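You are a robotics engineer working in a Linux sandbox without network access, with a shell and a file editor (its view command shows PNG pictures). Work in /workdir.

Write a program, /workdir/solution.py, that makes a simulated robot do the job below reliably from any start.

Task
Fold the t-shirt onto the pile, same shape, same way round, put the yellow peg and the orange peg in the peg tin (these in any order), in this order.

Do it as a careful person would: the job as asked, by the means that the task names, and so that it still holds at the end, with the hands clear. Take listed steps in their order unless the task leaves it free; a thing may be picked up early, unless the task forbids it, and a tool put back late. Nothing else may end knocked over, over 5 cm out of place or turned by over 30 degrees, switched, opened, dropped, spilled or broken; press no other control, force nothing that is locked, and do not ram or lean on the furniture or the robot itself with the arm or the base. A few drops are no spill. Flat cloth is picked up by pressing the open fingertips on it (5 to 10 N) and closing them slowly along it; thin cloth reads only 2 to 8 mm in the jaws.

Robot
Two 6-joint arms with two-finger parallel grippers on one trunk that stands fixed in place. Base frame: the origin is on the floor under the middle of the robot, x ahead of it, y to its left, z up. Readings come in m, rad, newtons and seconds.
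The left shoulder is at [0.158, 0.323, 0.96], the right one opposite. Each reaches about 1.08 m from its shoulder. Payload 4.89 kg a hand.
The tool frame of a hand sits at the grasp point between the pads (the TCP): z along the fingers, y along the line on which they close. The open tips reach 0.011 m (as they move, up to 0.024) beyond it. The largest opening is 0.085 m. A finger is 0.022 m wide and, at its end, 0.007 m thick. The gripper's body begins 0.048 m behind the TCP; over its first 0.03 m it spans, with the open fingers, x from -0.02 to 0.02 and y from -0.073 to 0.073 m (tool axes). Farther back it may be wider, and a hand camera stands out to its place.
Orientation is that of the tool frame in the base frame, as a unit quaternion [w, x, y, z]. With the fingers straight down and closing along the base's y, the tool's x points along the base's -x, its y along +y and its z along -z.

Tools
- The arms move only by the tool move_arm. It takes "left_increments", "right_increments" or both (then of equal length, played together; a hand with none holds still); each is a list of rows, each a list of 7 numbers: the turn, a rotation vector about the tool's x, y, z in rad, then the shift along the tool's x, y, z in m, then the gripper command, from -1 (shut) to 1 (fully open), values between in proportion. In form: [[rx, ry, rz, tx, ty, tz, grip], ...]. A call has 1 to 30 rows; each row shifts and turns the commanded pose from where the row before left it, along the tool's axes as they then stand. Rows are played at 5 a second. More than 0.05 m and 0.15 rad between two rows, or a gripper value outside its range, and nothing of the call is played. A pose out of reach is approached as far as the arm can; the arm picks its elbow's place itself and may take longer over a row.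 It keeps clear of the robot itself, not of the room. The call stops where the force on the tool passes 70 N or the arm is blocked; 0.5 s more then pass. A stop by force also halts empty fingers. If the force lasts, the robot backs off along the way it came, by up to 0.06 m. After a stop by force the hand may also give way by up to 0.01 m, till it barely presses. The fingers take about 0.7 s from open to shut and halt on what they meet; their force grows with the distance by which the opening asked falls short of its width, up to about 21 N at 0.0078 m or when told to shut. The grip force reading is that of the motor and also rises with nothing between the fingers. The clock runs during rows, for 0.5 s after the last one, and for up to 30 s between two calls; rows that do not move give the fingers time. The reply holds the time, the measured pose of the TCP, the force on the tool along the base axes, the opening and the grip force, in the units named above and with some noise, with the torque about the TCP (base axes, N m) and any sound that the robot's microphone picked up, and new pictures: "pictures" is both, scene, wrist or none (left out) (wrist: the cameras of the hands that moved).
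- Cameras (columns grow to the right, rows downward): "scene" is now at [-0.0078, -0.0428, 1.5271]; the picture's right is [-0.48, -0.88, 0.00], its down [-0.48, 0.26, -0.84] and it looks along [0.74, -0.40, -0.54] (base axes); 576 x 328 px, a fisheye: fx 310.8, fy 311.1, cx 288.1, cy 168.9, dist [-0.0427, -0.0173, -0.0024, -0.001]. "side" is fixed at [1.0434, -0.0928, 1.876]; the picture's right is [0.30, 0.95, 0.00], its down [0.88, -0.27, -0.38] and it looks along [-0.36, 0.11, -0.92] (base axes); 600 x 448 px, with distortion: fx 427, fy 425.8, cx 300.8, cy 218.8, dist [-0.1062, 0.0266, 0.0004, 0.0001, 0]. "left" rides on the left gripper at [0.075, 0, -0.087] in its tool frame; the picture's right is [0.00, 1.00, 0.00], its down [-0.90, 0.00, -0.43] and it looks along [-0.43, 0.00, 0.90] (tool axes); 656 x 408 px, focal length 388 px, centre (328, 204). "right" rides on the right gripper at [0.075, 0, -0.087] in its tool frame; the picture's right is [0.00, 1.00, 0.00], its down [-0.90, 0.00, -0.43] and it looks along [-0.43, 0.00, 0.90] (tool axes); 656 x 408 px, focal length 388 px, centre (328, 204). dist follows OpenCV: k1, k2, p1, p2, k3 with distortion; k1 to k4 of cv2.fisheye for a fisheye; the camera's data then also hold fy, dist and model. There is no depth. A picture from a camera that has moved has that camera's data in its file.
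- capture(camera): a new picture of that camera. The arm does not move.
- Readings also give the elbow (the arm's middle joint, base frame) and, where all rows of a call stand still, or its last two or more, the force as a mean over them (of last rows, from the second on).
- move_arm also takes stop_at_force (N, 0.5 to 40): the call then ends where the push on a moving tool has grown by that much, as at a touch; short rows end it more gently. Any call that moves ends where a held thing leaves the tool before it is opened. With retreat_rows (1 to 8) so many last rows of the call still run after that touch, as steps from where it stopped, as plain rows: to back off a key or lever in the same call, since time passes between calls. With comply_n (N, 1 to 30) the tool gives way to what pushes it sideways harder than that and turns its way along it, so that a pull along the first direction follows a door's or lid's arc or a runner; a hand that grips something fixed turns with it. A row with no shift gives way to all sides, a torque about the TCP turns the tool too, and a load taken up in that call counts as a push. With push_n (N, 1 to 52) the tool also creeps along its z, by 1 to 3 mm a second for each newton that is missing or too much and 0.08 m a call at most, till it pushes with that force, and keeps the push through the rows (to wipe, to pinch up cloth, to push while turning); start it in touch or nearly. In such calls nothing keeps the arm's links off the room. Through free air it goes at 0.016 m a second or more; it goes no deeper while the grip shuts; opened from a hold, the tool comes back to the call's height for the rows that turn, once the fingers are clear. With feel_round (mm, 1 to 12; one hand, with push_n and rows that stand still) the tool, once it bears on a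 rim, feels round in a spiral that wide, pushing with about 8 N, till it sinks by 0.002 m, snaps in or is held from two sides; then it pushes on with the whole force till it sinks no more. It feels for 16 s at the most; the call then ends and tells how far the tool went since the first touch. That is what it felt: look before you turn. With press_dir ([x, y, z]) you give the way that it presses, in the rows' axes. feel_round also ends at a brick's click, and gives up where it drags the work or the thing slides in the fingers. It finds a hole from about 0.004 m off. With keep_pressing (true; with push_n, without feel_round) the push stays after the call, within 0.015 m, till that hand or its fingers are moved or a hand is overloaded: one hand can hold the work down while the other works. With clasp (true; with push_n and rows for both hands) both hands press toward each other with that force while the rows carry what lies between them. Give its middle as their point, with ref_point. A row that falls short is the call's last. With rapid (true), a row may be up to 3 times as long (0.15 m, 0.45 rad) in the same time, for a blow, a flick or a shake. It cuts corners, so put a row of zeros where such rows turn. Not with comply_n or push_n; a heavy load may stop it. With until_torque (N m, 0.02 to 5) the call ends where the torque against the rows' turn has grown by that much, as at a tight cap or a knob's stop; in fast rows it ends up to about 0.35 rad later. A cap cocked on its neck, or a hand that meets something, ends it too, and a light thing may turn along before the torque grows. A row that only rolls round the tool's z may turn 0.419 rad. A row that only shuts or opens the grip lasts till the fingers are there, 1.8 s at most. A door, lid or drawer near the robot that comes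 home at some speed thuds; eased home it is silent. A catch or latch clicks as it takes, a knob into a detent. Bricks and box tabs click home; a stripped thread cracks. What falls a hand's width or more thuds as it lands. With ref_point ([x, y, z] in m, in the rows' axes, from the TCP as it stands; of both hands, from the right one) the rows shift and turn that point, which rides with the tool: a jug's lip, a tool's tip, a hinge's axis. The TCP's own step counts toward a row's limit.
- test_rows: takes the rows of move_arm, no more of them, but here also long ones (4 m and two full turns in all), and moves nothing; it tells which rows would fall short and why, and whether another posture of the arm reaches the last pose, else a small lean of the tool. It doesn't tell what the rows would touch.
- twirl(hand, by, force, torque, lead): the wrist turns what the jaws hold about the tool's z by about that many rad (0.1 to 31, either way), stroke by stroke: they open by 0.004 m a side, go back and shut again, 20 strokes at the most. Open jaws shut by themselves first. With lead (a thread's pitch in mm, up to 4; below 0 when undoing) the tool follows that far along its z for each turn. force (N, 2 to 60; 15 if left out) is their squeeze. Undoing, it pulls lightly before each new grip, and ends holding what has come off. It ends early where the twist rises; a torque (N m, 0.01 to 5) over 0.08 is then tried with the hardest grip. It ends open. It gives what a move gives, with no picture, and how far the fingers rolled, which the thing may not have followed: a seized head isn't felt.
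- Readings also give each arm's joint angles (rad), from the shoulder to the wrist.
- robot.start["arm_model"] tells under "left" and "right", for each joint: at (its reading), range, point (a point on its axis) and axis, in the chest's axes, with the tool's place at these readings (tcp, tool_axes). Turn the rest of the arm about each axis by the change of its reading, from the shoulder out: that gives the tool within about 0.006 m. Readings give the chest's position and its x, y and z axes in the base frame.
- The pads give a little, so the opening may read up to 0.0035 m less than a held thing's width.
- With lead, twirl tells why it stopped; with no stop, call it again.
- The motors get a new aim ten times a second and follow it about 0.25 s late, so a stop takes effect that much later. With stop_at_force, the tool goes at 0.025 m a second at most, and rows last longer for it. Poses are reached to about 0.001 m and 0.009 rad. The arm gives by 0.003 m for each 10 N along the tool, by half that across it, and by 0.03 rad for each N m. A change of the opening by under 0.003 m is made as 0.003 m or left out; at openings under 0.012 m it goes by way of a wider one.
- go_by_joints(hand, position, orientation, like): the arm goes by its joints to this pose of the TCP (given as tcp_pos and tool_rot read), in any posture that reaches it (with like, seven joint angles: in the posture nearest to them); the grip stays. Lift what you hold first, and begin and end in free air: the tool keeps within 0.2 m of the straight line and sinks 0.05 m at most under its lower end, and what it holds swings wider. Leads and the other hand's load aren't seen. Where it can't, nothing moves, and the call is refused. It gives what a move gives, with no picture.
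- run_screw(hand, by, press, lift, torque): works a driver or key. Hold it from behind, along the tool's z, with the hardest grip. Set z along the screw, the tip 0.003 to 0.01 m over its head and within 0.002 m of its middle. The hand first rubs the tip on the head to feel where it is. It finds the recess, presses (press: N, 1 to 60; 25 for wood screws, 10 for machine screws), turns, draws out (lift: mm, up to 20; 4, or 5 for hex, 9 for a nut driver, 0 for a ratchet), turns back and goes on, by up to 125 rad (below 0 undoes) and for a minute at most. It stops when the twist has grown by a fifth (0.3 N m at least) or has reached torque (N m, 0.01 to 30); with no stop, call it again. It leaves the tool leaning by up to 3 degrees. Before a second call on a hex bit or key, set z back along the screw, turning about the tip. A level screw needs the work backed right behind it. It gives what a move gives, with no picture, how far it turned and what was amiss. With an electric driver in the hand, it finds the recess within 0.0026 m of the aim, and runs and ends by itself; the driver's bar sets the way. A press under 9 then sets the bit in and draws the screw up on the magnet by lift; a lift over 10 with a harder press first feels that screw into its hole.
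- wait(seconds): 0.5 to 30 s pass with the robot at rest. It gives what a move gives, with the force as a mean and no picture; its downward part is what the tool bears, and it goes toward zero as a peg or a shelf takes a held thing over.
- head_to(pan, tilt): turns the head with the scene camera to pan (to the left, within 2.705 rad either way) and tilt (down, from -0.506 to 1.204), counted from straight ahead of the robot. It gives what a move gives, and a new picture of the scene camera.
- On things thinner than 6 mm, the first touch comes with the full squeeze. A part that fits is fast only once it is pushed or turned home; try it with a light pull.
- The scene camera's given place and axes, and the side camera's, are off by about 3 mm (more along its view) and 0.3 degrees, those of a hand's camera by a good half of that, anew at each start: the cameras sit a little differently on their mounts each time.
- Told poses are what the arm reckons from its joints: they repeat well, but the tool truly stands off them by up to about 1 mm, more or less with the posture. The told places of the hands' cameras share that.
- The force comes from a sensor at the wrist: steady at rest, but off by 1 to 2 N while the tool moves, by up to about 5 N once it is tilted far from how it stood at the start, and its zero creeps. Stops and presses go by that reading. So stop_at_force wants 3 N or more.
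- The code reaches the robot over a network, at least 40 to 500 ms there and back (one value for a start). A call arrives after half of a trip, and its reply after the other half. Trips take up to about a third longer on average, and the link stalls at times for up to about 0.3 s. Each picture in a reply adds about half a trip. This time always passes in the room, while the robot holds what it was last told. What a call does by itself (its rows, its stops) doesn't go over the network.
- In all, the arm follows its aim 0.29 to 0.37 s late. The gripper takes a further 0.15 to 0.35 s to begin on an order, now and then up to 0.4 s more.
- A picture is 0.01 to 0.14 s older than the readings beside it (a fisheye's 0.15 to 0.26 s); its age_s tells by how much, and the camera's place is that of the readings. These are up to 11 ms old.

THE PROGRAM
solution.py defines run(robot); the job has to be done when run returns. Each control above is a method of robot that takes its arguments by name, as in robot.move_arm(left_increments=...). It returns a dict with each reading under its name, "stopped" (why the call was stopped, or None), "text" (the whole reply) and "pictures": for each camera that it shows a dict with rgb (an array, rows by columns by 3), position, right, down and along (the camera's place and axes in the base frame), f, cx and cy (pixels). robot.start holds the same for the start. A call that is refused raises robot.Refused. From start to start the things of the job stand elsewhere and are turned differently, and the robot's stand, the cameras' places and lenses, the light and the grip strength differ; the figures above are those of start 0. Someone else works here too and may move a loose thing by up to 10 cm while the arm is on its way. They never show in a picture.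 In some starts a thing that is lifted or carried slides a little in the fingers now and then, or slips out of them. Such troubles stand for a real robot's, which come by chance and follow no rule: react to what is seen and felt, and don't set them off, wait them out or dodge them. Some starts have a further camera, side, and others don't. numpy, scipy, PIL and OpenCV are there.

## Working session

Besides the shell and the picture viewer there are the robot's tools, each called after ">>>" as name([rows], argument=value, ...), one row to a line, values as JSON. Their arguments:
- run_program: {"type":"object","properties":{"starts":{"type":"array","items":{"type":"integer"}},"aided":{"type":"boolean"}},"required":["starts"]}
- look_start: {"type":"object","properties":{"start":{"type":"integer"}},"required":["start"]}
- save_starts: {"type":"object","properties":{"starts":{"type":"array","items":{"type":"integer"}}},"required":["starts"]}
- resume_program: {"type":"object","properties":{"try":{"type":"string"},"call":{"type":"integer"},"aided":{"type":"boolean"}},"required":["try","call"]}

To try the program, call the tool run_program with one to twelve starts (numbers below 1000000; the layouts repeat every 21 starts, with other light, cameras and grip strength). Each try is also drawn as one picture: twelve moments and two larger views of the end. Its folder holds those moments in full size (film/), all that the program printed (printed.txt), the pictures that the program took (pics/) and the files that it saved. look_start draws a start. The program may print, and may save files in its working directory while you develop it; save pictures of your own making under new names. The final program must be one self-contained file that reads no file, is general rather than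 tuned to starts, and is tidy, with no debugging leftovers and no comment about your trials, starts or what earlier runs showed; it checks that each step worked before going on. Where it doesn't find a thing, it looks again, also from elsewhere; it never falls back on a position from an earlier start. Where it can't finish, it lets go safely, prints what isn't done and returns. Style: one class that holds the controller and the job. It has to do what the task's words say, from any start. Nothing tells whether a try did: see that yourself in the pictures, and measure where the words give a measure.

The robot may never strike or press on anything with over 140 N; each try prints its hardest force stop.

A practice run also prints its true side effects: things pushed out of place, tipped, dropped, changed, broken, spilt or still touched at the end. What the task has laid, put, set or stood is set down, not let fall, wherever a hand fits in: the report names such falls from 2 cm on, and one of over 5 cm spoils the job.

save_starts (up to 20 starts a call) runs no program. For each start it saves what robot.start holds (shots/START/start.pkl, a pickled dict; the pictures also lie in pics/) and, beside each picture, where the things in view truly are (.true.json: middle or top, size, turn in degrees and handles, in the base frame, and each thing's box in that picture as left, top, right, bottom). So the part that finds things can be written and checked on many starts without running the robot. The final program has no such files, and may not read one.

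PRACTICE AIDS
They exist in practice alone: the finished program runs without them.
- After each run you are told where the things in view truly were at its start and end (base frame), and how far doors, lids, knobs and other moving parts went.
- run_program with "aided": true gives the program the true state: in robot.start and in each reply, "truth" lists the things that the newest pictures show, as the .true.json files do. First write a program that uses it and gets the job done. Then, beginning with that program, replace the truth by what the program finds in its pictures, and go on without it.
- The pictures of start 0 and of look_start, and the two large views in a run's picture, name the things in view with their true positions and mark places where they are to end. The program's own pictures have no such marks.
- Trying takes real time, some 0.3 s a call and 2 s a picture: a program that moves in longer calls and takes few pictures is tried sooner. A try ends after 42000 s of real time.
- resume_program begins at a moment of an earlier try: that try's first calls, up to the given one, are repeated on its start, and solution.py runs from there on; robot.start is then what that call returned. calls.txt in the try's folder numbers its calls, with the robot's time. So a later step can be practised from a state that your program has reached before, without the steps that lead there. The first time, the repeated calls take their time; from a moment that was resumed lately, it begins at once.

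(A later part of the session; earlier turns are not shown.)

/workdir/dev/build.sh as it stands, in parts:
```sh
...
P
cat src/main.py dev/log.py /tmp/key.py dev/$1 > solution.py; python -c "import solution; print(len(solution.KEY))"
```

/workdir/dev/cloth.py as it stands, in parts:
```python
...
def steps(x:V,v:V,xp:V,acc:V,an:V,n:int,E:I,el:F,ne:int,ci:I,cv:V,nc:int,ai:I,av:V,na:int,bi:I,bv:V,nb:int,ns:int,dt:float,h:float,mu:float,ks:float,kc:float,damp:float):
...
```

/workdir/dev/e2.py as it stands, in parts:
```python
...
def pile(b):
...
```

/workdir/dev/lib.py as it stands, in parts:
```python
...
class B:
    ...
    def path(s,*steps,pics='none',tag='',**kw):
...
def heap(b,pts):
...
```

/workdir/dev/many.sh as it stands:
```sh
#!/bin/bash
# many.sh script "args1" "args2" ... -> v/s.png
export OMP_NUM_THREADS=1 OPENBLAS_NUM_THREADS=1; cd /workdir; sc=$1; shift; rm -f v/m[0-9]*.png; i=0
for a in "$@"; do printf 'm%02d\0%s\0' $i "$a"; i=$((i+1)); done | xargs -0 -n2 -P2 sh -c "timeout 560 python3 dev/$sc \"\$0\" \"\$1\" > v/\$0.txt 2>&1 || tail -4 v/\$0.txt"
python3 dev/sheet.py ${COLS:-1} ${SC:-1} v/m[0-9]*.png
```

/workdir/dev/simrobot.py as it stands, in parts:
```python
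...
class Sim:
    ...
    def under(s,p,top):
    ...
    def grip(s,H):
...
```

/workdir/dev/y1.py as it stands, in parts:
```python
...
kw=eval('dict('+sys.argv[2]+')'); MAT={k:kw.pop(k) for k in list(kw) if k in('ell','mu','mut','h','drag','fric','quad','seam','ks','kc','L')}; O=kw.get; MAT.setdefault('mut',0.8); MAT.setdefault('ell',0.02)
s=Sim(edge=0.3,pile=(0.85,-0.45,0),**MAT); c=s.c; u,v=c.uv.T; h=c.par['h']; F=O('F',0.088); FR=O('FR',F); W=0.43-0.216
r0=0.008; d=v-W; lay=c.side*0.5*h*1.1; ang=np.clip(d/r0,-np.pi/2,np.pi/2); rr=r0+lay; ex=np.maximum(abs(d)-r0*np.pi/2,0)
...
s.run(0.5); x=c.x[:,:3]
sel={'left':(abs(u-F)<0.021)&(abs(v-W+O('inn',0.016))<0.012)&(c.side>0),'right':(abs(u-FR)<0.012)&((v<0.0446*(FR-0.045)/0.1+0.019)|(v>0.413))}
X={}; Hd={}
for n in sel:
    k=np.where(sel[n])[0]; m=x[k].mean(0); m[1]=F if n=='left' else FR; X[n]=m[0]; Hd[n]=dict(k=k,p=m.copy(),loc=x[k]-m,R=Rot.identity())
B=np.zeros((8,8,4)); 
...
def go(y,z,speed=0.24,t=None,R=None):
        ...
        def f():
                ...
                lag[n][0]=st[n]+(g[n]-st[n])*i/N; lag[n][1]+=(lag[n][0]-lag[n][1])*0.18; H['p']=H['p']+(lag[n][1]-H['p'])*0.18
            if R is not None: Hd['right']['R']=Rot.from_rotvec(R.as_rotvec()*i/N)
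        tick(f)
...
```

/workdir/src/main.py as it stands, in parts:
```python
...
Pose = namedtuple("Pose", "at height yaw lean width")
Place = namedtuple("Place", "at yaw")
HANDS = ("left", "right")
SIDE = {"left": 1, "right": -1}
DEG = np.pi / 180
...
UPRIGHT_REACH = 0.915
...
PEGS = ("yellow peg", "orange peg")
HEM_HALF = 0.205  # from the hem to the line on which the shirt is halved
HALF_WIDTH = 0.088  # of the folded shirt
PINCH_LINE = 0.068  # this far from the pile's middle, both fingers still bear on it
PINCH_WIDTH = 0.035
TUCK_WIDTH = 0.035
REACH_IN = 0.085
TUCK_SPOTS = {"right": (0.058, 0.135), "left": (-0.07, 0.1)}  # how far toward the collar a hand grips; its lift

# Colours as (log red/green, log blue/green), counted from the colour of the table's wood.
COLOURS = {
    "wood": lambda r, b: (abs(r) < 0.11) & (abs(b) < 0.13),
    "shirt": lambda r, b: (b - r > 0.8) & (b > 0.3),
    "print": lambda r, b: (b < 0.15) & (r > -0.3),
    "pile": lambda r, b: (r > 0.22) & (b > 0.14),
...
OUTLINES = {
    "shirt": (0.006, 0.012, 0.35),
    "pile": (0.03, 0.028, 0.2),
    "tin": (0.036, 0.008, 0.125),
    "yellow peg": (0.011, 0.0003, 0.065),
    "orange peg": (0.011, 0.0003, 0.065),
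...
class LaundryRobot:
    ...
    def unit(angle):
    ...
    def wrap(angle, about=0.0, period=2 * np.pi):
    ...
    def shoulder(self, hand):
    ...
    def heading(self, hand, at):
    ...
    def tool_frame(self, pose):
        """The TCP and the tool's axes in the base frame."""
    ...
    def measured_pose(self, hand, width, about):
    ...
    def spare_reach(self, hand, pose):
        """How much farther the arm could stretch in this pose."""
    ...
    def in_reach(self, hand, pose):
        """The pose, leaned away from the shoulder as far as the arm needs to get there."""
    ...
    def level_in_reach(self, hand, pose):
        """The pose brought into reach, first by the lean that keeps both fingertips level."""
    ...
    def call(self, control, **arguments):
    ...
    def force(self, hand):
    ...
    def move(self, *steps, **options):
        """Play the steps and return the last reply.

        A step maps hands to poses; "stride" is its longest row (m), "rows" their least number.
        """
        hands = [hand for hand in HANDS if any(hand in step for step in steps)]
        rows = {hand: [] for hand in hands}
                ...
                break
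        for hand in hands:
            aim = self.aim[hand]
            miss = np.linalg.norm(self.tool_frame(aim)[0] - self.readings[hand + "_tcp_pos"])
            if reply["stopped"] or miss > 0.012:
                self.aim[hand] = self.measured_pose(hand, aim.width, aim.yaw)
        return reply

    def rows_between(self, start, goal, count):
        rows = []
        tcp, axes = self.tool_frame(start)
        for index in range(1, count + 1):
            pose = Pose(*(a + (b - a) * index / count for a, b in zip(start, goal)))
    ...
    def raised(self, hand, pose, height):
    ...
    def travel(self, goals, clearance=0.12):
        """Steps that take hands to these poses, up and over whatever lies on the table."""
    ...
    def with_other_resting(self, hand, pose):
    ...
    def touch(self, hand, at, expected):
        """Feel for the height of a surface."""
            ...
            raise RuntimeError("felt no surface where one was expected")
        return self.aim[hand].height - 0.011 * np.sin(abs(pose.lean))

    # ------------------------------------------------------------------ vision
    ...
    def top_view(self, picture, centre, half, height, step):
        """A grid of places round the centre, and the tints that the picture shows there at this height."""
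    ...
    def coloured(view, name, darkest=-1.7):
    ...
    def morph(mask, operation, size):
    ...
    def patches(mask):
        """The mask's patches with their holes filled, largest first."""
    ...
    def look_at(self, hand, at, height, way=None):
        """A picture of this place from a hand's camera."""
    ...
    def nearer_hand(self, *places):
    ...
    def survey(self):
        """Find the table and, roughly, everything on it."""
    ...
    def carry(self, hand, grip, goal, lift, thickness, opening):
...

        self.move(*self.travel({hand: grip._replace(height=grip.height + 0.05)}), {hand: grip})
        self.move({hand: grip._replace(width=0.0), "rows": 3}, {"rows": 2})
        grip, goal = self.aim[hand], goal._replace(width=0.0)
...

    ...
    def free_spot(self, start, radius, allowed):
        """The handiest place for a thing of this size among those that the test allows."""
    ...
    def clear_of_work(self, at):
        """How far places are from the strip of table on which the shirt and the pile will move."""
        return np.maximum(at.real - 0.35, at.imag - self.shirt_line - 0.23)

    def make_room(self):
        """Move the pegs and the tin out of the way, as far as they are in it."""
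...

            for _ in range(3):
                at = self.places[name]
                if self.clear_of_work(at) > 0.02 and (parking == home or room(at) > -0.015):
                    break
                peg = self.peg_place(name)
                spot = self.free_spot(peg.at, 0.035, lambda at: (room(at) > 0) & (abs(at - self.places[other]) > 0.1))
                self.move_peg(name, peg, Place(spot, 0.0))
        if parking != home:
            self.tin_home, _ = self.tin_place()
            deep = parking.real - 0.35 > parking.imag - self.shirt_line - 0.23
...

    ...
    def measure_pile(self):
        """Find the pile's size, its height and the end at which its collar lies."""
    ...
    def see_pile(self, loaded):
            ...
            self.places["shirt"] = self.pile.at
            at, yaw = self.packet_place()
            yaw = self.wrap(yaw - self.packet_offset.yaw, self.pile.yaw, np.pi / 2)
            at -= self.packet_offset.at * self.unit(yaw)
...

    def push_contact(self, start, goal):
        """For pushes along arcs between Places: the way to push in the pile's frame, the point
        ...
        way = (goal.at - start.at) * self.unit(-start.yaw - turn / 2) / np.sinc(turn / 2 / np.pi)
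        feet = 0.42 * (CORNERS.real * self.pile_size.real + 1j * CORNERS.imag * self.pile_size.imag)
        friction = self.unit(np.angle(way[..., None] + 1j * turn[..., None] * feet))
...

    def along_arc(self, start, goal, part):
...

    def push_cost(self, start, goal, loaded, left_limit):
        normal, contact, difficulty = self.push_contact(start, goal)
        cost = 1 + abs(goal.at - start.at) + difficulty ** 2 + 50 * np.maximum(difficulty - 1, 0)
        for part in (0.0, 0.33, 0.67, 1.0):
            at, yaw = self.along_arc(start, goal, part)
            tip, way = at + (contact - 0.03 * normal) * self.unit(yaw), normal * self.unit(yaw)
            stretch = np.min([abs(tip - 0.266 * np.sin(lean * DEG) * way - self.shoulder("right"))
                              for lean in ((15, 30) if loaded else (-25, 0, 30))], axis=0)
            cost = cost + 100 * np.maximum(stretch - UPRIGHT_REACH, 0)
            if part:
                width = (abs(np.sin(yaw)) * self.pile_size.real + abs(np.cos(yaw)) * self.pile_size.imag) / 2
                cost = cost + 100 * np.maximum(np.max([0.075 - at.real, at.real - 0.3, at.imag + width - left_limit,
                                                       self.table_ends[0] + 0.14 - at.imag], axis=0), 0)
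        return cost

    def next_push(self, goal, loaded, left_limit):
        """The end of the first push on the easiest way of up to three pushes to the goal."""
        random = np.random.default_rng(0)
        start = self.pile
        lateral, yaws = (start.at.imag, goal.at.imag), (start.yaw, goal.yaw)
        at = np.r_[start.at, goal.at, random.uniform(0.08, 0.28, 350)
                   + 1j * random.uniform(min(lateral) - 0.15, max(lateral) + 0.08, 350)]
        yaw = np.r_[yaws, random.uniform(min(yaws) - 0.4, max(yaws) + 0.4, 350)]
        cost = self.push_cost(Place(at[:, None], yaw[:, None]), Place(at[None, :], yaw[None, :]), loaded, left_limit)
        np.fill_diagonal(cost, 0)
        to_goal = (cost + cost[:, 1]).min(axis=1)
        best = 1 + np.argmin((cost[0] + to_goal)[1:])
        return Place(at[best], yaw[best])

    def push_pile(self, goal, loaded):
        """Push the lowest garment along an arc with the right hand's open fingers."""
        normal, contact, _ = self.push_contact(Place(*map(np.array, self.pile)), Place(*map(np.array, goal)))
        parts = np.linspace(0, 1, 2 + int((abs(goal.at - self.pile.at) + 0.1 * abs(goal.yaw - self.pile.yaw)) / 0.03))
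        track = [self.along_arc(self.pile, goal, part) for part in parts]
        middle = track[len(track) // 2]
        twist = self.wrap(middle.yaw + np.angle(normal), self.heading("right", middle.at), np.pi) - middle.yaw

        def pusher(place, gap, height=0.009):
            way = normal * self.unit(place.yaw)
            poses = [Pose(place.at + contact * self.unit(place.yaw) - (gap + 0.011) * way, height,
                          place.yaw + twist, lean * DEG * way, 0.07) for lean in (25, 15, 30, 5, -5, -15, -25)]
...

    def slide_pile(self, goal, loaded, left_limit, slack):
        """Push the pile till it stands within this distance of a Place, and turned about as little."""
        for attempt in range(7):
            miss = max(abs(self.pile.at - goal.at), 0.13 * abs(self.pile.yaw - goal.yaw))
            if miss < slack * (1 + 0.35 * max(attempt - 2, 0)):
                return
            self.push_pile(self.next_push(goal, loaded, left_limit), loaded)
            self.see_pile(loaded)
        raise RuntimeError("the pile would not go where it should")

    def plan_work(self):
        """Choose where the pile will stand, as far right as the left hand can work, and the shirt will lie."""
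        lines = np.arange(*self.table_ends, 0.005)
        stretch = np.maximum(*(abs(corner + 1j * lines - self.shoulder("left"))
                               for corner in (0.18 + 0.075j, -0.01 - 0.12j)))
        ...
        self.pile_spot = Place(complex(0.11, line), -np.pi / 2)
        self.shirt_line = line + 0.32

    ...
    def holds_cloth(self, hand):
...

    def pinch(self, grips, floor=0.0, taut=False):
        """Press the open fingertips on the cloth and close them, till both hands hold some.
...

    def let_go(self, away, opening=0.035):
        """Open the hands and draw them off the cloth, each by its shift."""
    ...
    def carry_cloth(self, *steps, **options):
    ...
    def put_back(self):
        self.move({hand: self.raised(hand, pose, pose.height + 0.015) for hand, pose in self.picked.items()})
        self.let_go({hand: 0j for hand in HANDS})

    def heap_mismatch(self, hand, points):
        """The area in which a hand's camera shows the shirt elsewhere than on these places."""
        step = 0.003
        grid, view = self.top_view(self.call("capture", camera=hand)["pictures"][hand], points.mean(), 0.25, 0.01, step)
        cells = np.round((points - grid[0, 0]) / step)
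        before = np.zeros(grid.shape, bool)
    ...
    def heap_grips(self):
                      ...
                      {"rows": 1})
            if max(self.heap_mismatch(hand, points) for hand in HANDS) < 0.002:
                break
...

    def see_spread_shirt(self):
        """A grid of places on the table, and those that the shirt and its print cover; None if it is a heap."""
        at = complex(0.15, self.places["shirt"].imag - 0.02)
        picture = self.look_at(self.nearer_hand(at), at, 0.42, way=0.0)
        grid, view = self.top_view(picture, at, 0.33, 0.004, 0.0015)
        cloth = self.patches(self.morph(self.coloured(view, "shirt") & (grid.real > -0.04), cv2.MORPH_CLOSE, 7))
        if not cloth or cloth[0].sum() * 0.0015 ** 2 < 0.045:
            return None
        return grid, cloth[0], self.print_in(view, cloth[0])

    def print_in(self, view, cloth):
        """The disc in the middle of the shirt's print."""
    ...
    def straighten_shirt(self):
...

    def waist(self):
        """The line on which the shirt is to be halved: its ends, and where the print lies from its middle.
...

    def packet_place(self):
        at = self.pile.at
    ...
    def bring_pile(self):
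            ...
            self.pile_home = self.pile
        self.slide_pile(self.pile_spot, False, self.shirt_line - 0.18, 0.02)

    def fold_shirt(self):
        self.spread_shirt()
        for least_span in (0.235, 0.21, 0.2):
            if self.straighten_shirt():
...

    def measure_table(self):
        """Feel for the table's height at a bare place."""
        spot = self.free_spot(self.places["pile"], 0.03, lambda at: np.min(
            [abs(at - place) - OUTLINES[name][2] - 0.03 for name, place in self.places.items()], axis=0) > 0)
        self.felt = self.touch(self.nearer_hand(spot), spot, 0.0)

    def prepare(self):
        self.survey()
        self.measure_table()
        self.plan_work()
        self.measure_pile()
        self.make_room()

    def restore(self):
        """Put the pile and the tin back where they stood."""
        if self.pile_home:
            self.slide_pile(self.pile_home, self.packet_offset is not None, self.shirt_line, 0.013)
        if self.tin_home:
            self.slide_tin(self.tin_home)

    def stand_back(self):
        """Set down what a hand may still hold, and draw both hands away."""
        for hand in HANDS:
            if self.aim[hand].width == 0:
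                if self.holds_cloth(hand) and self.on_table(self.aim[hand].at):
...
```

```bash
cd /workdir; sed -i "s/'right':(abs(u-FR)<0.012)&((v<0.0446\*(FR-0.045)\/0.1+0.019)|(v>0.413))/'right':(abs(u-FR)<0.012)\&((v<0.041)|(v>0.391))/; s/F=O('F',0.088)/F=O('F',0.078)/" dev/y1.py
sed -i "s/k=np.where(sel\[n\])\[0\]; m=x\[k\].mean(0);/k=np.where(sel[n])[0]; m=x[k].mean(0); m[0]=x[k,0].min() if n=='right' else m[0];/" dev/y1.py
P1="path=[(0.09,0.30),(-0.02,0.205),(-0.09,0.17),(-0.075,0.135),(-0.02,0.1),(0.03,0.04),(0.06,0.024),(0.08,0.022)]"
time SC=0.75 dev/many.sh y1.py "ell=0.015,$P1" "ell=0.021,$P1" "ell=0.027,$P1" "ell=0.021,mu=0.4,$P1" "ell=0.027,roll=30,$P1" "ell=0.021,speed=0.12,$P1" "ell=0.021,lean=45,$P1" "ell=0.021,lean=75,$P1"; cat v/m0*.txt | sed 's/path=[^|]*//'
```

```text
ell=0.015,| -0.083 0.105 L0.214 edge hem -0.020 waist -0.051 neck 0.018 top 0.091
ell=0.021,| -0.095 0.105 L0.215 edge hem -0.019 waist -0.052 neck 0.005 top 0.082
ell=0.027,| -0.097 0.124 L0.216 edge hem -0.004 waist -0.056 neck 0.014 top 0.093
ell=0.021,mu=0.4,| -0.091 0.107 L0.218 edge hem -0.006 waist -0.043 neck 0.014 top 0.087
ell=0.027,roll=30,| -0.097 0.110 L0.231 edge hem -0.016 waist -0.052 neck 0.006 top 0.085
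ell=0.021,speed=0.12,| -0.094 0.107 L0.216 edge hem -0.022 waist -0.056 neck 0.012 top 0.093
ell=0.021,lean=45,| -0.091 0.110 L0.223 edge hem -0.009 waist -0.040 neck 0.015 top 0.086
ell=0.021,lean=75,| -0.092 0.105 L0.221 edge hem -0.016 waist -0.051 neck 0.004 top 0.089
real	1m1.716s
user	1m56.001s
sys	0m0.404s
```

View /workdir/v/s.png

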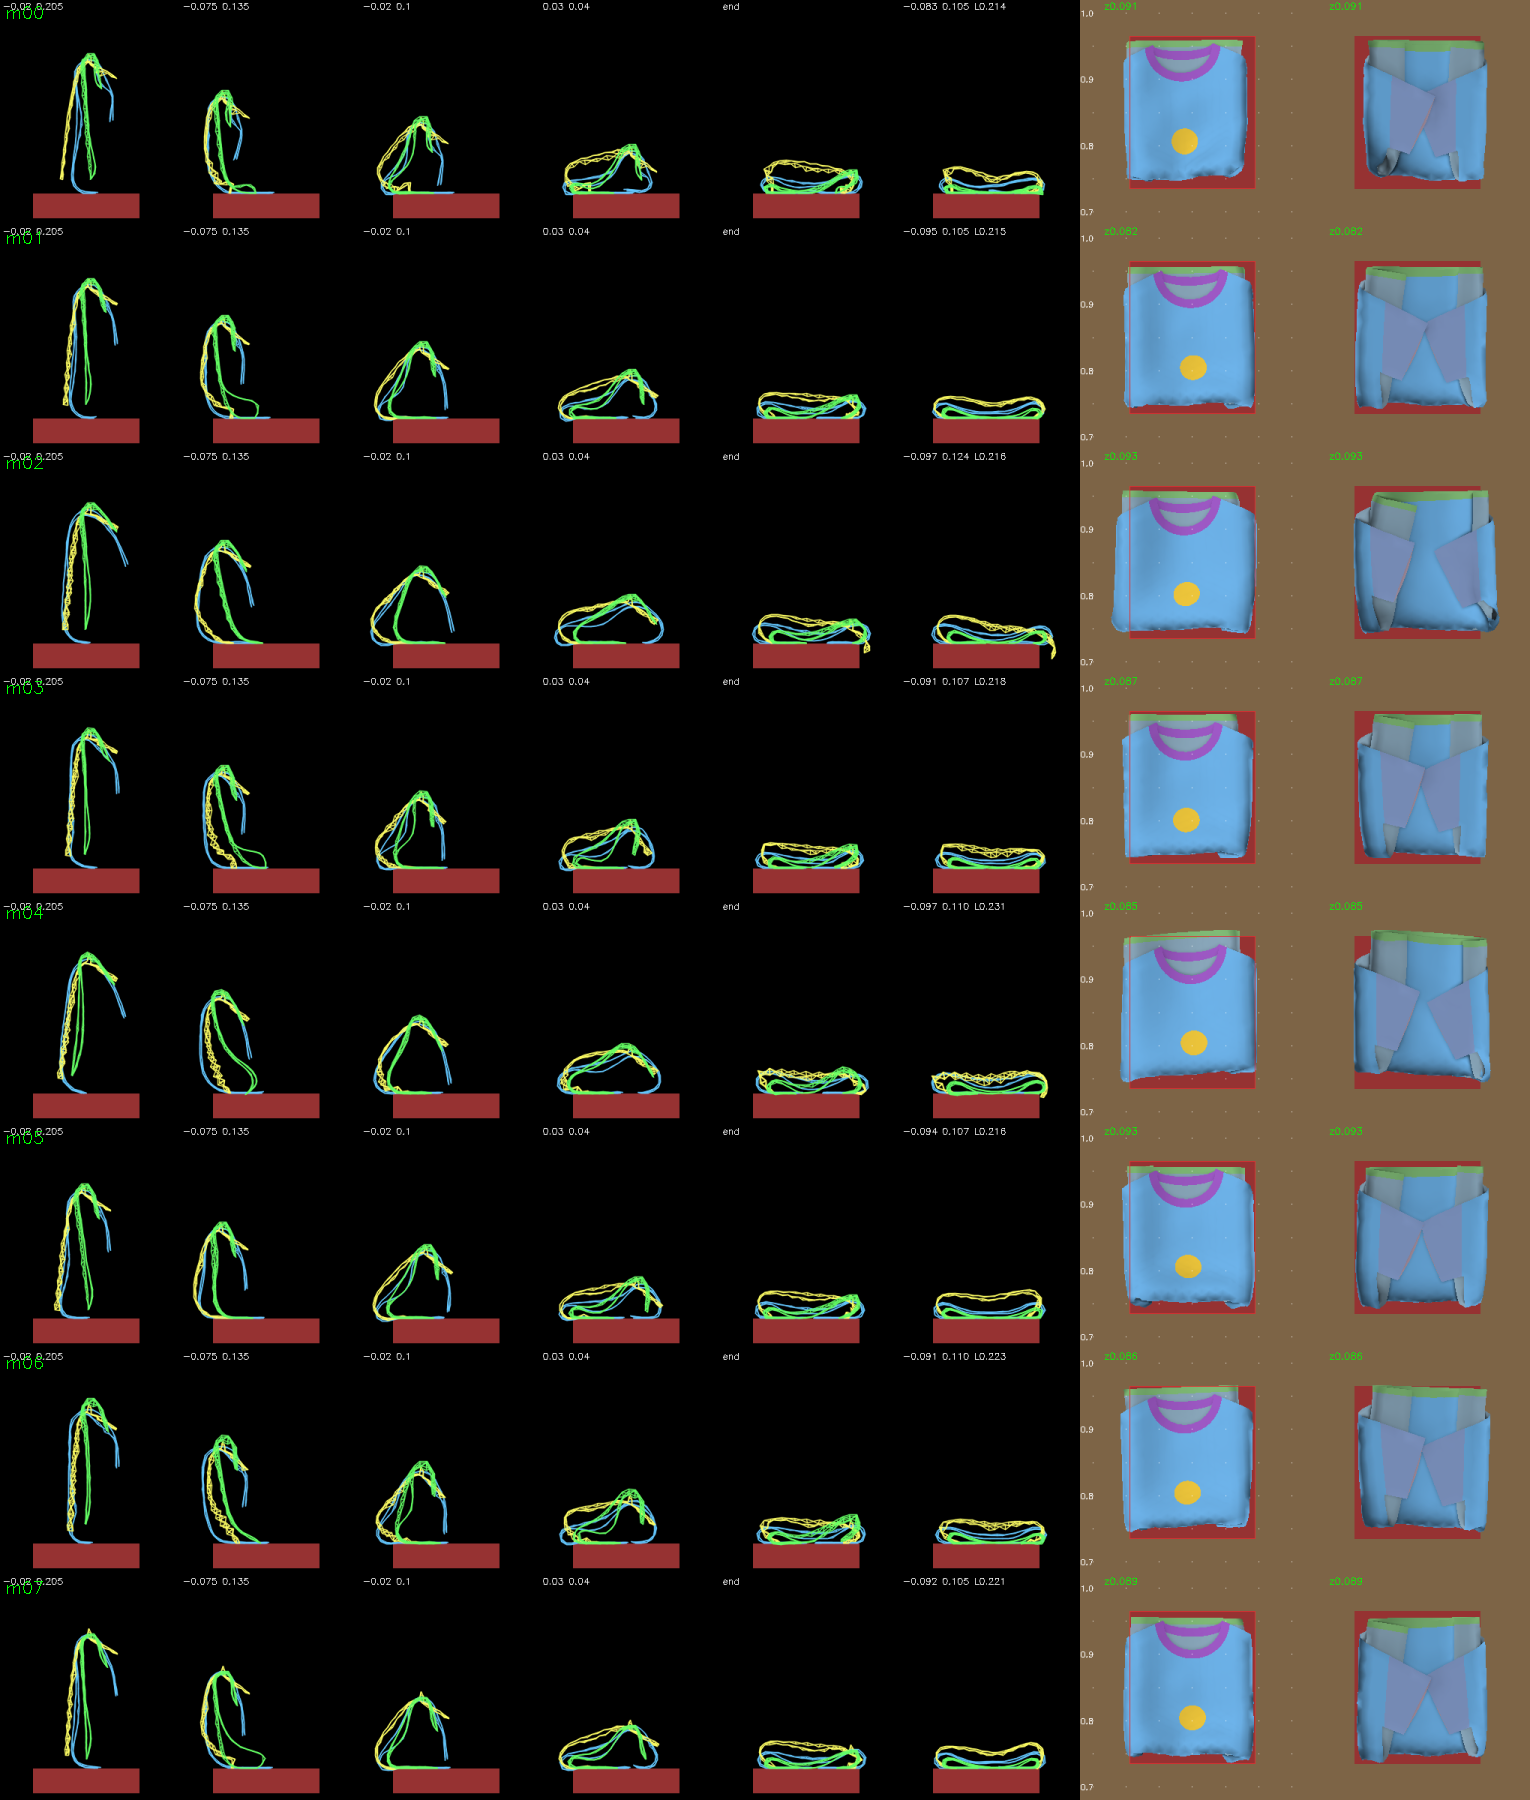

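```bash
cd /workdir; sed -i "s/if R is not None: Hd\['right'\]\['R'\]=Rot.from_rotvec(R.as_rotvec()\*i\/N)/if R is not None: Hd['right']['R']=Rot.from_rotvec(R.as_rotvec()*i\/N); Hd['left']['R']=Rot.from_rotvec(np.radians([-O('lroll',0),-O('llean',0)*-1,0])*i\/N)/; s/F=O('F',0.078)/F=O('F',0.072)/" dev/y1.py
P1="path=[(0.09,0.30),(-0.02,0.205),(-0.085,0.165),(-0.075,0.13),(-0.025,0.09),(0.015,0.035),(0.045,0.024),(0.068,0.022)]"
time SC=0.75 dev/many.sh y1.py "ell=0.015,roll=25,lroll=25,$P1" "ell=0.021,roll=25,lroll=25,$P1" "ell=0.027,roll=25,lroll=25,$P1" "ell=0.027,$P1" "ell=0.027,lroll=25,$P1" "ell=0.027,lroll=25,llean=-30,$P1" "ell=0.027,lroll=25,llean=30,$P1"  "ell=0.032,roll=25,lroll=25,$P1"; cat v/m0*.txt | sed 's/path=[^|]*//'
```

```text
ell=0.015,roll=25,lroll=25,| -0.095 0.088 L0.226 edge hem -0.022 waist -0.037 neck 0.019 top 0.092
ell=0.021,roll=25,lroll=25,| -0.095 0.087 L0.227 edge hem -0.014 waist -0.047 neck 0.010 top 0.093
ell=0.027,roll=25,lroll=25,| -0.031 0.177 L0.233 edge hem -0.030 waist -0.007 neck 0.153 top 0.083
ell=0.027,| -0.101 0.106 L0.226 edge hem -0.001 waist -0.048 neck -0.007 top 0.089
ell=0.027,lroll=25,| -0.107 0.110 L0.233 edge hem 0.005 waist -0.043 neck -0.018 top 0.09
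ell=0.027,lroll=25,llean=-30,| -0.042 0.168 L0.232 edge hem -0.041 waist -0.021 neck 0.137 top 0.08
ell=0.027,lroll=25,llean=30,| -0.092 0.205 L0.218 edge hem -0.002 waist -0.040 neck 0.008 top 0.098
ell=0.032,roll=25,lroll=25,| -0.096 0.219 L0.216 edge hem 0.009 waist -0.053 neck 0.020 top 0.103
real	0m57.987s
user	1m53.436s
sys	0m0.409s
```

View /workdir/v/s.png

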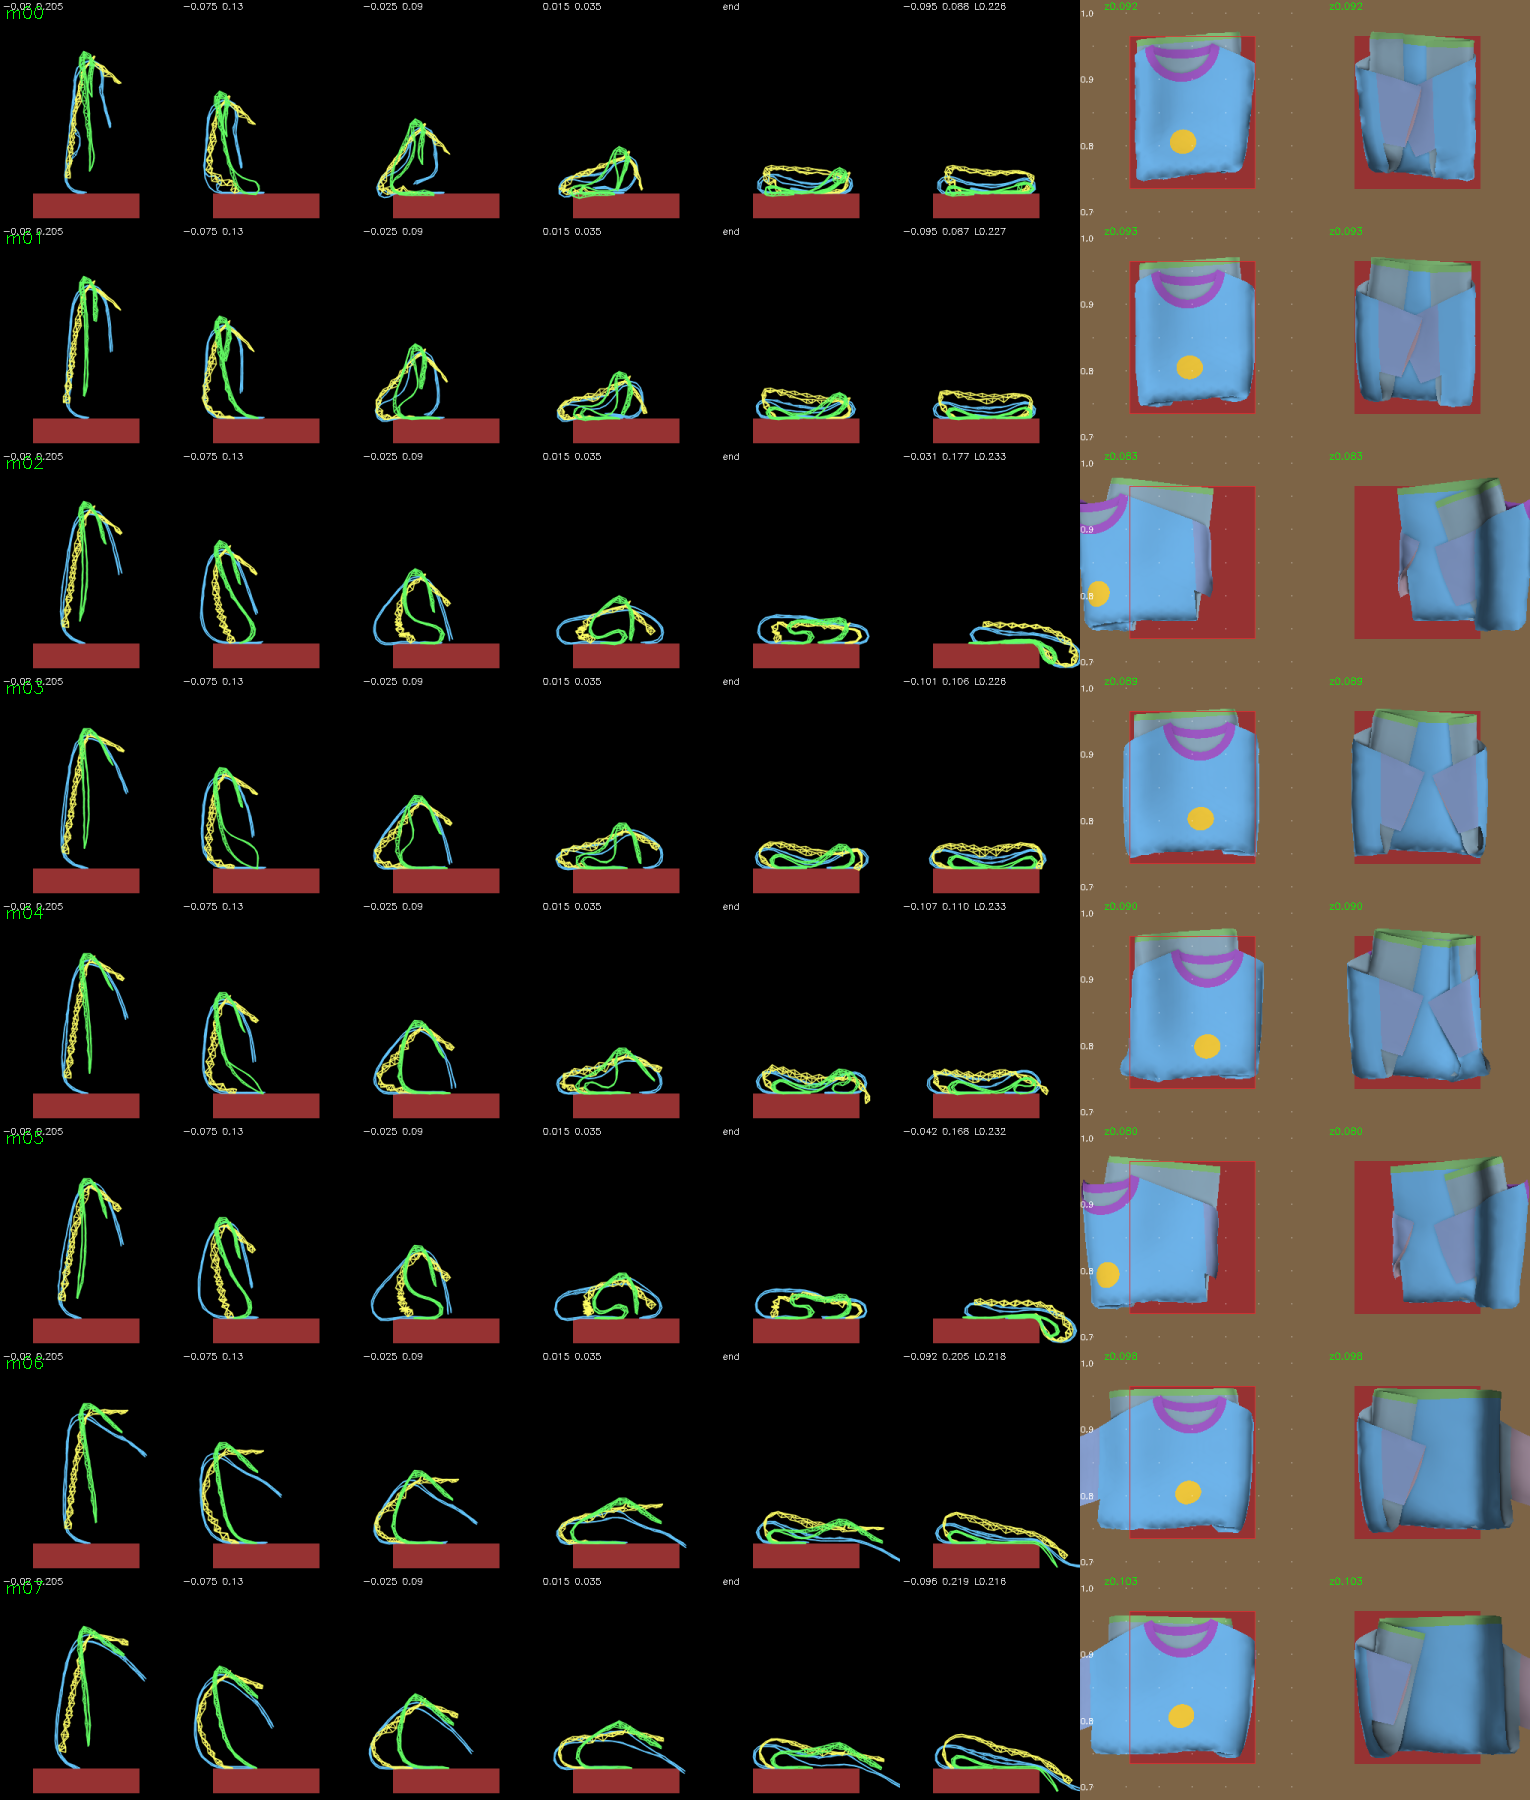

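```bash
cd /workdir; python - <<'E'
import re
s=open('src/main.py').read()
def rep(a,b,n=1):
    global s
    assert s.count(a)>=1,a
    s=s.replace(a,b)
def between(a,b,new):
    global s
    i=s.index(a); j=s.index(b,i); s=s[:i]+new+s[j:]
between('HEM_HALF = 0.205','\n# Colours as','''PINCH_WIDTH = 0.035
HEM_HALF = 0.216  # from the hem to the waist, where the shirt is halved
WAIST_DEPTH = 0.157  # drawn this far onto the table, the halved shirt's open end juts over the edge
FOLD_LINE = 0.074  # from the shirt's middle to the line by which it is carried
CLAMP_LEAN = 60 * DEG
ROLL = 0 * DEG
# The hands' way down to the pile: how far beside its middle, and how high above it.
Z_FOLD = ((0.09, 0.3), (-0.025, 0.205), (-0.095, 0.168), (-0.08, 0.132), (-0.025, 0.095), (0.02, 0.038),
          (0.048, 0.025), (0.068, 0.023))
''')
rep('''        for hand in hands:
            aim = self.aim[hand]
            miss = np.linalg.norm(self.tool_frame(aim)[0] - self.readings[hand + "_tcp_pos"])
            if reply["stopped"] or miss > 0.012:
                self.aim[hand] = self.measured_pose(hand, aim.width, aim.yaw)
        return reply
''','''        for hand in hands:
            aim = self.aim[hand]
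            measured = self.measured_pose(hand, aim.width, aim.yaw)
            if reply["stopped"] or np.linalg.norm(self.tool_frame(aim)[0] - self.tool_frame(measured)[0]) > 0.012:
                if np.hypot(measured.yaw - aim.yaw, abs(measured.lean - aim.lean)) > 0.03:
                    aim = measured
            elif hand in steps[-1] or np.linalg.norm(self.force(hand)) > 3:
                continue
            self.aim[hand] = aim._replace(at=measured.at, height=measured.height)
        return reply
''')
rep('''        A step maps hands to poses; "stride" is its longest row (m), "rows" their least number.
''','''        A step maps hands to poses; "stride" is its longest row (m), "rows" their least number.
        A hand that ends up stopped, or at rest in free air, takes its measured place as its aim.
''')
rep('''        return self.aim[hand].height - 0.011 * np.sin(abs(pose.lean))
''','''        return self.aim[hand].height - 0.009 * np.sin(abs(pose.lean))
''')
rep('''        self.move(*self.travel({hand: grip._replace(height=grip.height + 0.05)}), {hand: grip})
''','''        self.move(*self.travel(self.with_other_resting(hand, grip._replace(height=grip.height + 0.05))), {hand: grip})
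''')
rep('self.shirt_line - 0.23','self.shirt_line - 0.24')
# pushes
rep('feet = 0.42 *','feet = 0.46 *')
between('    def push_cost(','    def slide_pile(','''    def push_cost(self, start, goal, loaded, left_limit):
        normal, contact, difficulty = self.push_contact(start, goal)
        cost = 1 + abs(goal.at - start.at) + 3 * difficulty ** 2 + 30 * np.maximum(difficulty - 0.6, 0)
        for part in (0.0, 0.33, 0.67, 1.0):
            at, yaw = self.along_arc(start, goal, part)
            tip, way = at + (contact - 0.03 * normal) * self.unit(yaw), normal * self.unit(yaw)
            stretch = np.min([abs(tip - 0.266 * np.sin(lean * DEG) * way - self.shoulder("right"))
                              for lean in ((6, 20) if loaded else (-20, 20))], axis=0)
            cost = cost + 100 * np.maximum(np.maximum(stretch - UPRIGHT_REACH, tip.imag + 0.02 - left_limit), 0)
            if part:
                width = (abs(np.sin(yaw)) * self.pile_size.real + abs(np.cos(yaw)) * self.pile_size.imag) / 2
                cost = cost + 100 * np.maximum(np.max([0.08 - at.real, at.real - 0.3, at.imag + width - left_limit,
                                                       self.table_ends[0] + 0.14 - at.imag], axis=0), 0)
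        return cost

    def next_push(self, goal, loaded, left_limit):
        """The end of the first push on the easiest way of up to four pushes to the goal."""
        random = np.random.default_rng(0)
        lateral, yaws = zip(*((place.at.imag, place.yaw) for place in (self.pile_home, self.pile_spot)))
        at = np.r_[self.pile.at, goal.at, random.uniform(0.085, 0.28, 400)
                   + 1j * random.uniform(min(lateral) - 0.15, max(lateral) + 0.05, 400)]
        yaw = np.r_[self.pile.yaw, goal.yaw, random.uniform(min(yaws) - 0.25, max(yaws) + 0.25, 400)]
        cost = self.push_cost(Place(at[:, None], yaw[:, None]), Place(at[None, :], yaw[None, :]), loaded, left_limit)
        np.fill_diagonal(cost, 0)
        to_goal = cost[:, 1]
        for _ in range(2):
            to_goal = (cost + to_goal).min(axis=1)
        best = 1 + np.argmin((cost[0] + to_goal)[1:])
        return Place(at[best], yaw[best])

    def push_pile(self, goal):
        """Push the lowest garment along an arc with the right hand's open fingers."""
        normal, contact, _ = self.push_contact(Place(*map(np.array, self.pile)), Place(*map(np.array, goal)))
        parts = np.linspace(0, 1, 2 + int((abs(goal.at - self.pile.at) + 0.1 * abs(goal.yaw - self.pile.yaw)) / 0.03))
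        track = [self.along_arc(self.pile, goal, part) for part in parts]
        middle = track[len(track) // 2]
        twist = self.wrap(middle.yaw + np.angle(normal), self.heading("right", middle.at), np.pi) - middle.yaw

        def pusher(place, gap, height=0.003):
            way = normal * self.unit(place.yaw)
            poses = [Pose(place.at + contact * self.unit(place.yaw) - (gap + 0.013 + 0.035 * max(-lean, 0)) * way,
                          height + 0.011 * abs(lean), place.yaw + twist, lean * way, 0.078)
                     for lean in np.array([12, 16, 8, 20, 4, 0, -4, -8, -12, -16, -20, 25, -25]) * DEG]
            return next((pose for pose in poses if self.spare_reach("right", pose) > 0.008),
                        max(poses, key=lambda pose: self.spare_reach("right", pose)))

        self.move(*self.travel({"right": pusher(track[0], 0.025, 0.03)}, 0.13), {"rows": 1})
        self.move({"right": pusher(track[0], 0.025)}, *({"right": pusher(place, 0.0)} for place in track),
                  {"rows": 1}, {"right": pusher(goal, 0.025)})
        self.pile = goal

''')
rep('''        for attempt in range(7):
            miss = max(abs(self.pile.at - goal.at), 0.13 * abs(self.pile.yaw - goal.yaw))
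            if miss < slack * (1 + 0.35 * max(attempt - 2, 0)):
                return
            self.push_pile(self.next_push(goal, loaded, left_limit), loaded)
''','''        for attempt in range(9):
            miss = max(abs(self.pile.at - goal.at), 0.13 * abs(self.pile.yaw - goal.yaw))
            if miss < slack + 0.003 * max(attempt - 3, 0):
                return
            self.push_pile(self.next_push(goal, loaded, left_limit))
''')
between('        stretch = np.maximum(*(abs(corner','        self.shirt_line = line','''        stretch = abs(0.2 + 0.088j + 1j * lines - self.shoulder("left"))
        line = min(lines[stretch < max(1.0, stretch.min() + 0.02)].min(), self.table_ends[1] - 0.56)
        self.pile_spot = Place(complex(0.115, line), -93 * DEG)
''')
between('    def pinch(','    def let_go(','''    def pinch(self, grips, taut=False):
        """Press the open fingertips on the cloth, close them and lift a little, till each hand holds some.

        On cloth that lies taut, the hands draw together by as much as their fingers gather between them.
        """
        middle = np.mean([pose.at for pose in {**self.aim, **grips}.values()])
        grips = {hand: self.level_in_reach(hand, pose._replace(height=0.05)) for hand, pose in grips.items()}

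        def at(height, gathered=0.0, shut=False):
            poses = {}
            for hand, pose in grips.items():
                inward = np.angle(middle - pose.at)
                slack = taut * gathered * pose.width / 2 * abs(np.sin(inward - pose.yaw)) * self.unit(inward)
                poses[hand] = pose._replace(at=pose.at + slack, width=0.0 if shut else pose.width,
                                            height=height + 0.011 * np.sin(abs(pose.lean)))
            return poses

        self.move(*self.travel(at(0.05), 0.1), {"rows": 1})
        for depth in (0.0005, 0.001, 0.002):
            self.move(at(0.008), {**at(-depth), "rows": 2}, *[at(-depth, 0.4)] * taut, {**at(-depth, 1, True), "rows": 4},
                      {"rows": 2}, at(0.003, 1, True), {"rows": 1}, {**at(0.018, 1, True), "rows": 2}, {"rows": 2})
            grips = {hand: pose._replace(at=pose.at + 0.004 * self.unit(np.angle(middle - pose.at)))
                     for hand, pose in grips.items() if not self.holds_cloth(hand)}
            if not grips:
                self.picked = dict(self.aim)
                return
            self.move({**at(0.035), "rows": 2}, {"rows": 1})
        raise RuntimeError("the fingers got no hold of the shirt")

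''')
rep('''        self.move({hand: self.raised(hand, pose, pose.height + 0.015) for hand, pose in self.picked.items()})
''','''        self.move(self.picked)
''')
rep('''    def heap_mismatch(self, hand, points):
        """The area in which a hand's camera shows the shirt elsewhere than on these places."""
        step = 0.003
        grid, view = self.top_view(self.call("capture", camera=hand)["pictures"][hand], points.mean(), 0.25, 0.01, step)
''','''    def heap_mismatch(self, points):
        """The area in which the right hand's camera shows the shirt elsewhere than on these places."""
        step = 0.003
        picture = self.call("capture", camera="right")["pictures"]["right"]
        grid, view = self.top_view(picture, points.mean(), 0.25, 0.01, step)
''')
rep('if max(self.heap_mismatch(hand, points) for hand in HANDS) < 0.002:','if self.heap_mismatch(points) < 0.002:')
between('    def see_spread_shirt(','    def print_in(','''    def see_spread_shirt(self):
        """A grid of places on the table, and those that the shirt and its print cover; None if it is a heap."""
        at = complex(0.15, self.places["shirt"].imag - 0.02)
        picture = self.look_at(self.nearer_hand(at), at, 0.42, way=0.0)
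        grid, view = self.top_view(picture, at, 0.33, 0.004, 0.0015)
        cloth = self.patches(self.morph(self.coloured(view, "shirt") & (grid.real > -0.04), cv2.MORPH_CLOSE, 7))
        if not cloth or cloth[0].sum() * 0.0015 ** 2 < 0.045:
            return None
        return grid, cloth[0], self.print_in(view, cloth[0])

''')
between('    def waist(','    def packet_place(','''    def far_edge(self, points, centre):
        """The far edge of the cloth on these places: its point on this line, and the way square out of it."""
        lateral = centre + np.arange(-0.08, 0.081, 0.01)
        edge = np.array([points.real[abs(points.imag - line) < 0.002].max(initial=0) for line in lateral])
        pairs = np.triu_indices(len(lateral), 5)
        slope = np.median(np.subtract.outer(edge, edge)[pairs] / np.subtract.outer(lateral, lateral)[pairs])
        return complex(np.median(edge - slope * (lateral - centre)), centre), self.unit(-np.arctan(slope))

    def waist(self):
        """The ends of the line on which the shirt is to be halved; None unless it lies spread out and face up."""
        spread = self.see_spread_shirt()
        if not spread or spread[2].sum() < 60:
            return None
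        grid, cloth, disc = spread
        points = grid[cloth]
        hem, down = self.far_edge(points, np.median(points.imag[points.real > 0.12]))
        middle = hem - HEM_HALF * down
        local = (points - middle) / down
        ends = {}
        for hand, side in SIDE.items():
            half = min((side * local.imag)[abs(local.real - ahead) < 0.003].max(initial=0) + 0.15 * ahead
                       for ahead in np.arange(0, 0.061, 0.01))
            ends[hand] = middle + 1j * side * (half - 0.022) * down
        print_from_hem = (hem - grid[disc].mean()) / down
        return ends if abs(ends["left"] - ends["right"]) > 0.2 and abs(print_from_hem - 0.28) < 0.035 else None

    def halve_shirt(self):
        """Lift the shirt by its waist and draw it onto the table again, the hem half under the chest."""
        ends = self.waist()
        if not ends:
            return False
        span, middle = ends["left"] - ends["right"], (ends["left"] + ends["right"]) / 2
        self.pinch({hand: Pose(at, 0.0, self.wrap(np.angle(-span), -np.pi / 2), 0j, PINCH_WIDTH)
                    for hand, at in ends.items()})
        line = self.shirt_line + 0.03

        def hold(centre, height, way=1j):
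            return {hand: self.in_reach(hand, Pose(centre + side * (abs(span) / 2 + 0.001) * way, height,
                                                   np.angle(way) - np.pi, 0j, 0.0)) for hand, side in SIDE.items()}

        def at(depth, height):
            return hold(complex(depth, line), height)

        if not (self.carry_cloth(hold(middle, 0.11, span / abs(span)), at(0.01, 0.24), at(-0.06, 0.26), {"rows": 1})
                and self.carry_cloth(at(-0.06, 0.19), at(-0.005, 0.14), at(0.065, 0.075), at(0.12, 0.028),
                                     at(WAIST_DEPTH, 0.014))):
            return False
        self.let_go({hand: 0.025 for hand in HANDS})
        self.places["shirt"] = complex(0.07, line)
        return True

    def fold_line(self):
        """The line by which the halved shirt is carried: where it meets the waist, and its way to the collar."""
        at = self.places["shirt"]
        grid, view = self.top_view(self.look_at("left", at, 0.33, way=-np.pi / 2), at, 0.27, 0.012, 0.0015)
        cloth = self.patches(self.morph(self.coloured(view, "shirt"), cv2.MORPH_CLOSE, 7))
        disc = self.print_in(view, cloth[0]) if cloth else np.zeros(1)
        if disc.sum() < 60:
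            raise RuntimeError("the halved shirt does not lie face up")
        middle = grid[disc].mean()
        waist, down = self.far_edge(grid[cloth[0]], middle.imag)
        return Place(waist + 1j * (((middle - waist) / down).imag + FOLD_LINE) * down, np.pi + np.angle(down))

    def clamp_open_end(self, line):
        """With the right hand, take all layers of the halved shirt where they jut over the table's edge."""
        collar = self.unit(line.yaw)

        def clamp(depth, height, width):
            at = line.at + (depth - line.at.real) / collar.real * collar
            return Pose(at, height, line.yaw - 1.5 * np.pi, -CLAMP_LEAN * collar, width)

        self.move(*self.travel({"right": clamp(-0.09, -0.012, 0.08)}, 0.14), {"rows": 1})
        for _ in range(2):
            self.move({"right": clamp(0.002, -0.012, 0.08)}, {"right": clamp(-0.004, 0.008, 0.0), "rows": 4}, {"rows": 3})
            if self.holds_cloth("right"):
                return
            self.move({"right": clamp(-0.02, -0.012, 0.08), "rows": 3}, {"rows": 2})
        raise RuntimeError("the fingers got no hold of the shirt's open end")

    def fold_onto_pile(self):
        """Lift the halved shirt by one fold line and lay it on the pile to and fro, so that both sides go under."""
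        line = self.fold_line()
        self.clamp_open_end(line)
        self.pinch({"left": Pose(line.at + 0.02 * self.unit(line.yaw), 0.0, line.yaw - np.pi, 0j, PINCH_WIDTH)})
        start = self.aim["left"].at
        span = abs(self.aim["right"].at - start) + 0.002
        yaw = self.wrap(self.pile.yaw, 1.5 * np.pi)

        def hold(at, height, part=1.0):
            way = line.yaw + part * (yaw - line.yaw)
            collar = self.unit(way)
            return {"left": self.in_reach("left", Pose(at, height, way - np.pi, part * (15 + 15j) * DEG * collar, 0.0)),
                    "right": self.in_reach("right", Pose(at + span * collar, height, way - 1.5 * np.pi + part * ROLL,
                                                         -CLAMP_LEAN * collar, 0.0))}

        way_down = [(self.pile.at - complex(0.088, aside) * self.unit(yaw), self.pile_height + height)
                    for aside, height in Z_FOLD]
        over = way_down[0][0]
        lift = [hold(start + part * (over - start), height, part)
                for part, height in ((0.0, 0.12), (0.2, 0.27), (0.45, 0.36), (0.72, 0.37), (1.0, 0.37))]
        if not (self.carry_cloth(*lift) and self.lay_down([hold(*point) for point in way_down])):
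            raise RuntimeError("the shirt slipped out of the fingers")
        left, right = (self.aim[hand] for hand in HANDS)
        left, right = left._replace(width=PINCH_WIDTH), right._replace(width=0.02)
        drawn = right._replace(at=right.at + 0.06 * self.unit(yaw), height=right.height + 0.01)
        self.move({"left": left, "right": right, "rows": 2}, {"rows": 2},
                  {"left": self.raised("left", left, 0.15), "right": drawn})

    def lay_down(self, steps):
        return self.carry_cloth({"rows": 2}, *steps)

''')
rep('self.shirt_line - 0.18, 0.02)','self.shirt_line - 0.17, 0.022)')
between('        for least_span in','        at, yaw = self.packet_place()\n        self.packet_offset','''        for _ in range(3):
            if self.straighten_shirt():
                self.bring_pile()
                if self.halve_shirt():
                    break
        else:
            raise RuntimeError("the shirt would not lie straight")
        self.fold_onto_pile()
''')
between('    def measure_table(','    def restore(','''    def measure_table(self):
        """Feel for the table's top at a bare place and for its edge, and set the table's frame by them."""
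        spot = self.free_spot(self.places["pile"], 0.03, lambda at: np.min(
            [abs(at - place) - OUTLINES[name][2] - 0.03 for name, place in self.places.items()], axis=0) > 0)
        top = self.touch(self.nearer_hand(spot), spot, 0.0)
        probe = Pose(complex(-0.035, self.shirt_line + 0.1), top - 0.016, -np.pi / 2, CLAMP_LEAN + 0j, 0.0)
        self.move(*self.travel(self.with_other_resting("right", probe), 0.2), {"rows": 1})
        if not self.move({"right": probe._replace(at=probe.at + 0.06)}, stop_at_force=4)["stopped"]:
            raise RuntimeError("felt no edge where the table's was expected")
        edge = self.aim["right"].at.real + 0.003
        self.move({"right": probe}, {"right": probe._replace(height=0.15)})
        top *= abs(top) > 0.002
        self.origin, self.table_z = self.origin + edge * self.inward, self.table_z + top
        self.places = {name: at - edge for name, at in self.places.items()}
        self.aim = {hand: pose._replace(at=pose.at - edge, height=pose.height - top) for hand, pose in self.aim.items()}

    def prepare(self):
        self.survey()
        self.plan_work()
        self.measure_table()
        self.measure_pile()
        self.make_room()

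''')
rep('self.shirt_line, 0.013)','self.shirt_line, 0.015)')
open('src/main.py','w').write(s)
E
python -c "import sys; sys.path.insert(0,'src'); import main"; grep -n "read_aims" src/main.py
```

```text
70:        self.read_aims()
171:    def read_aims(self):
380:        self.read_aims()
```

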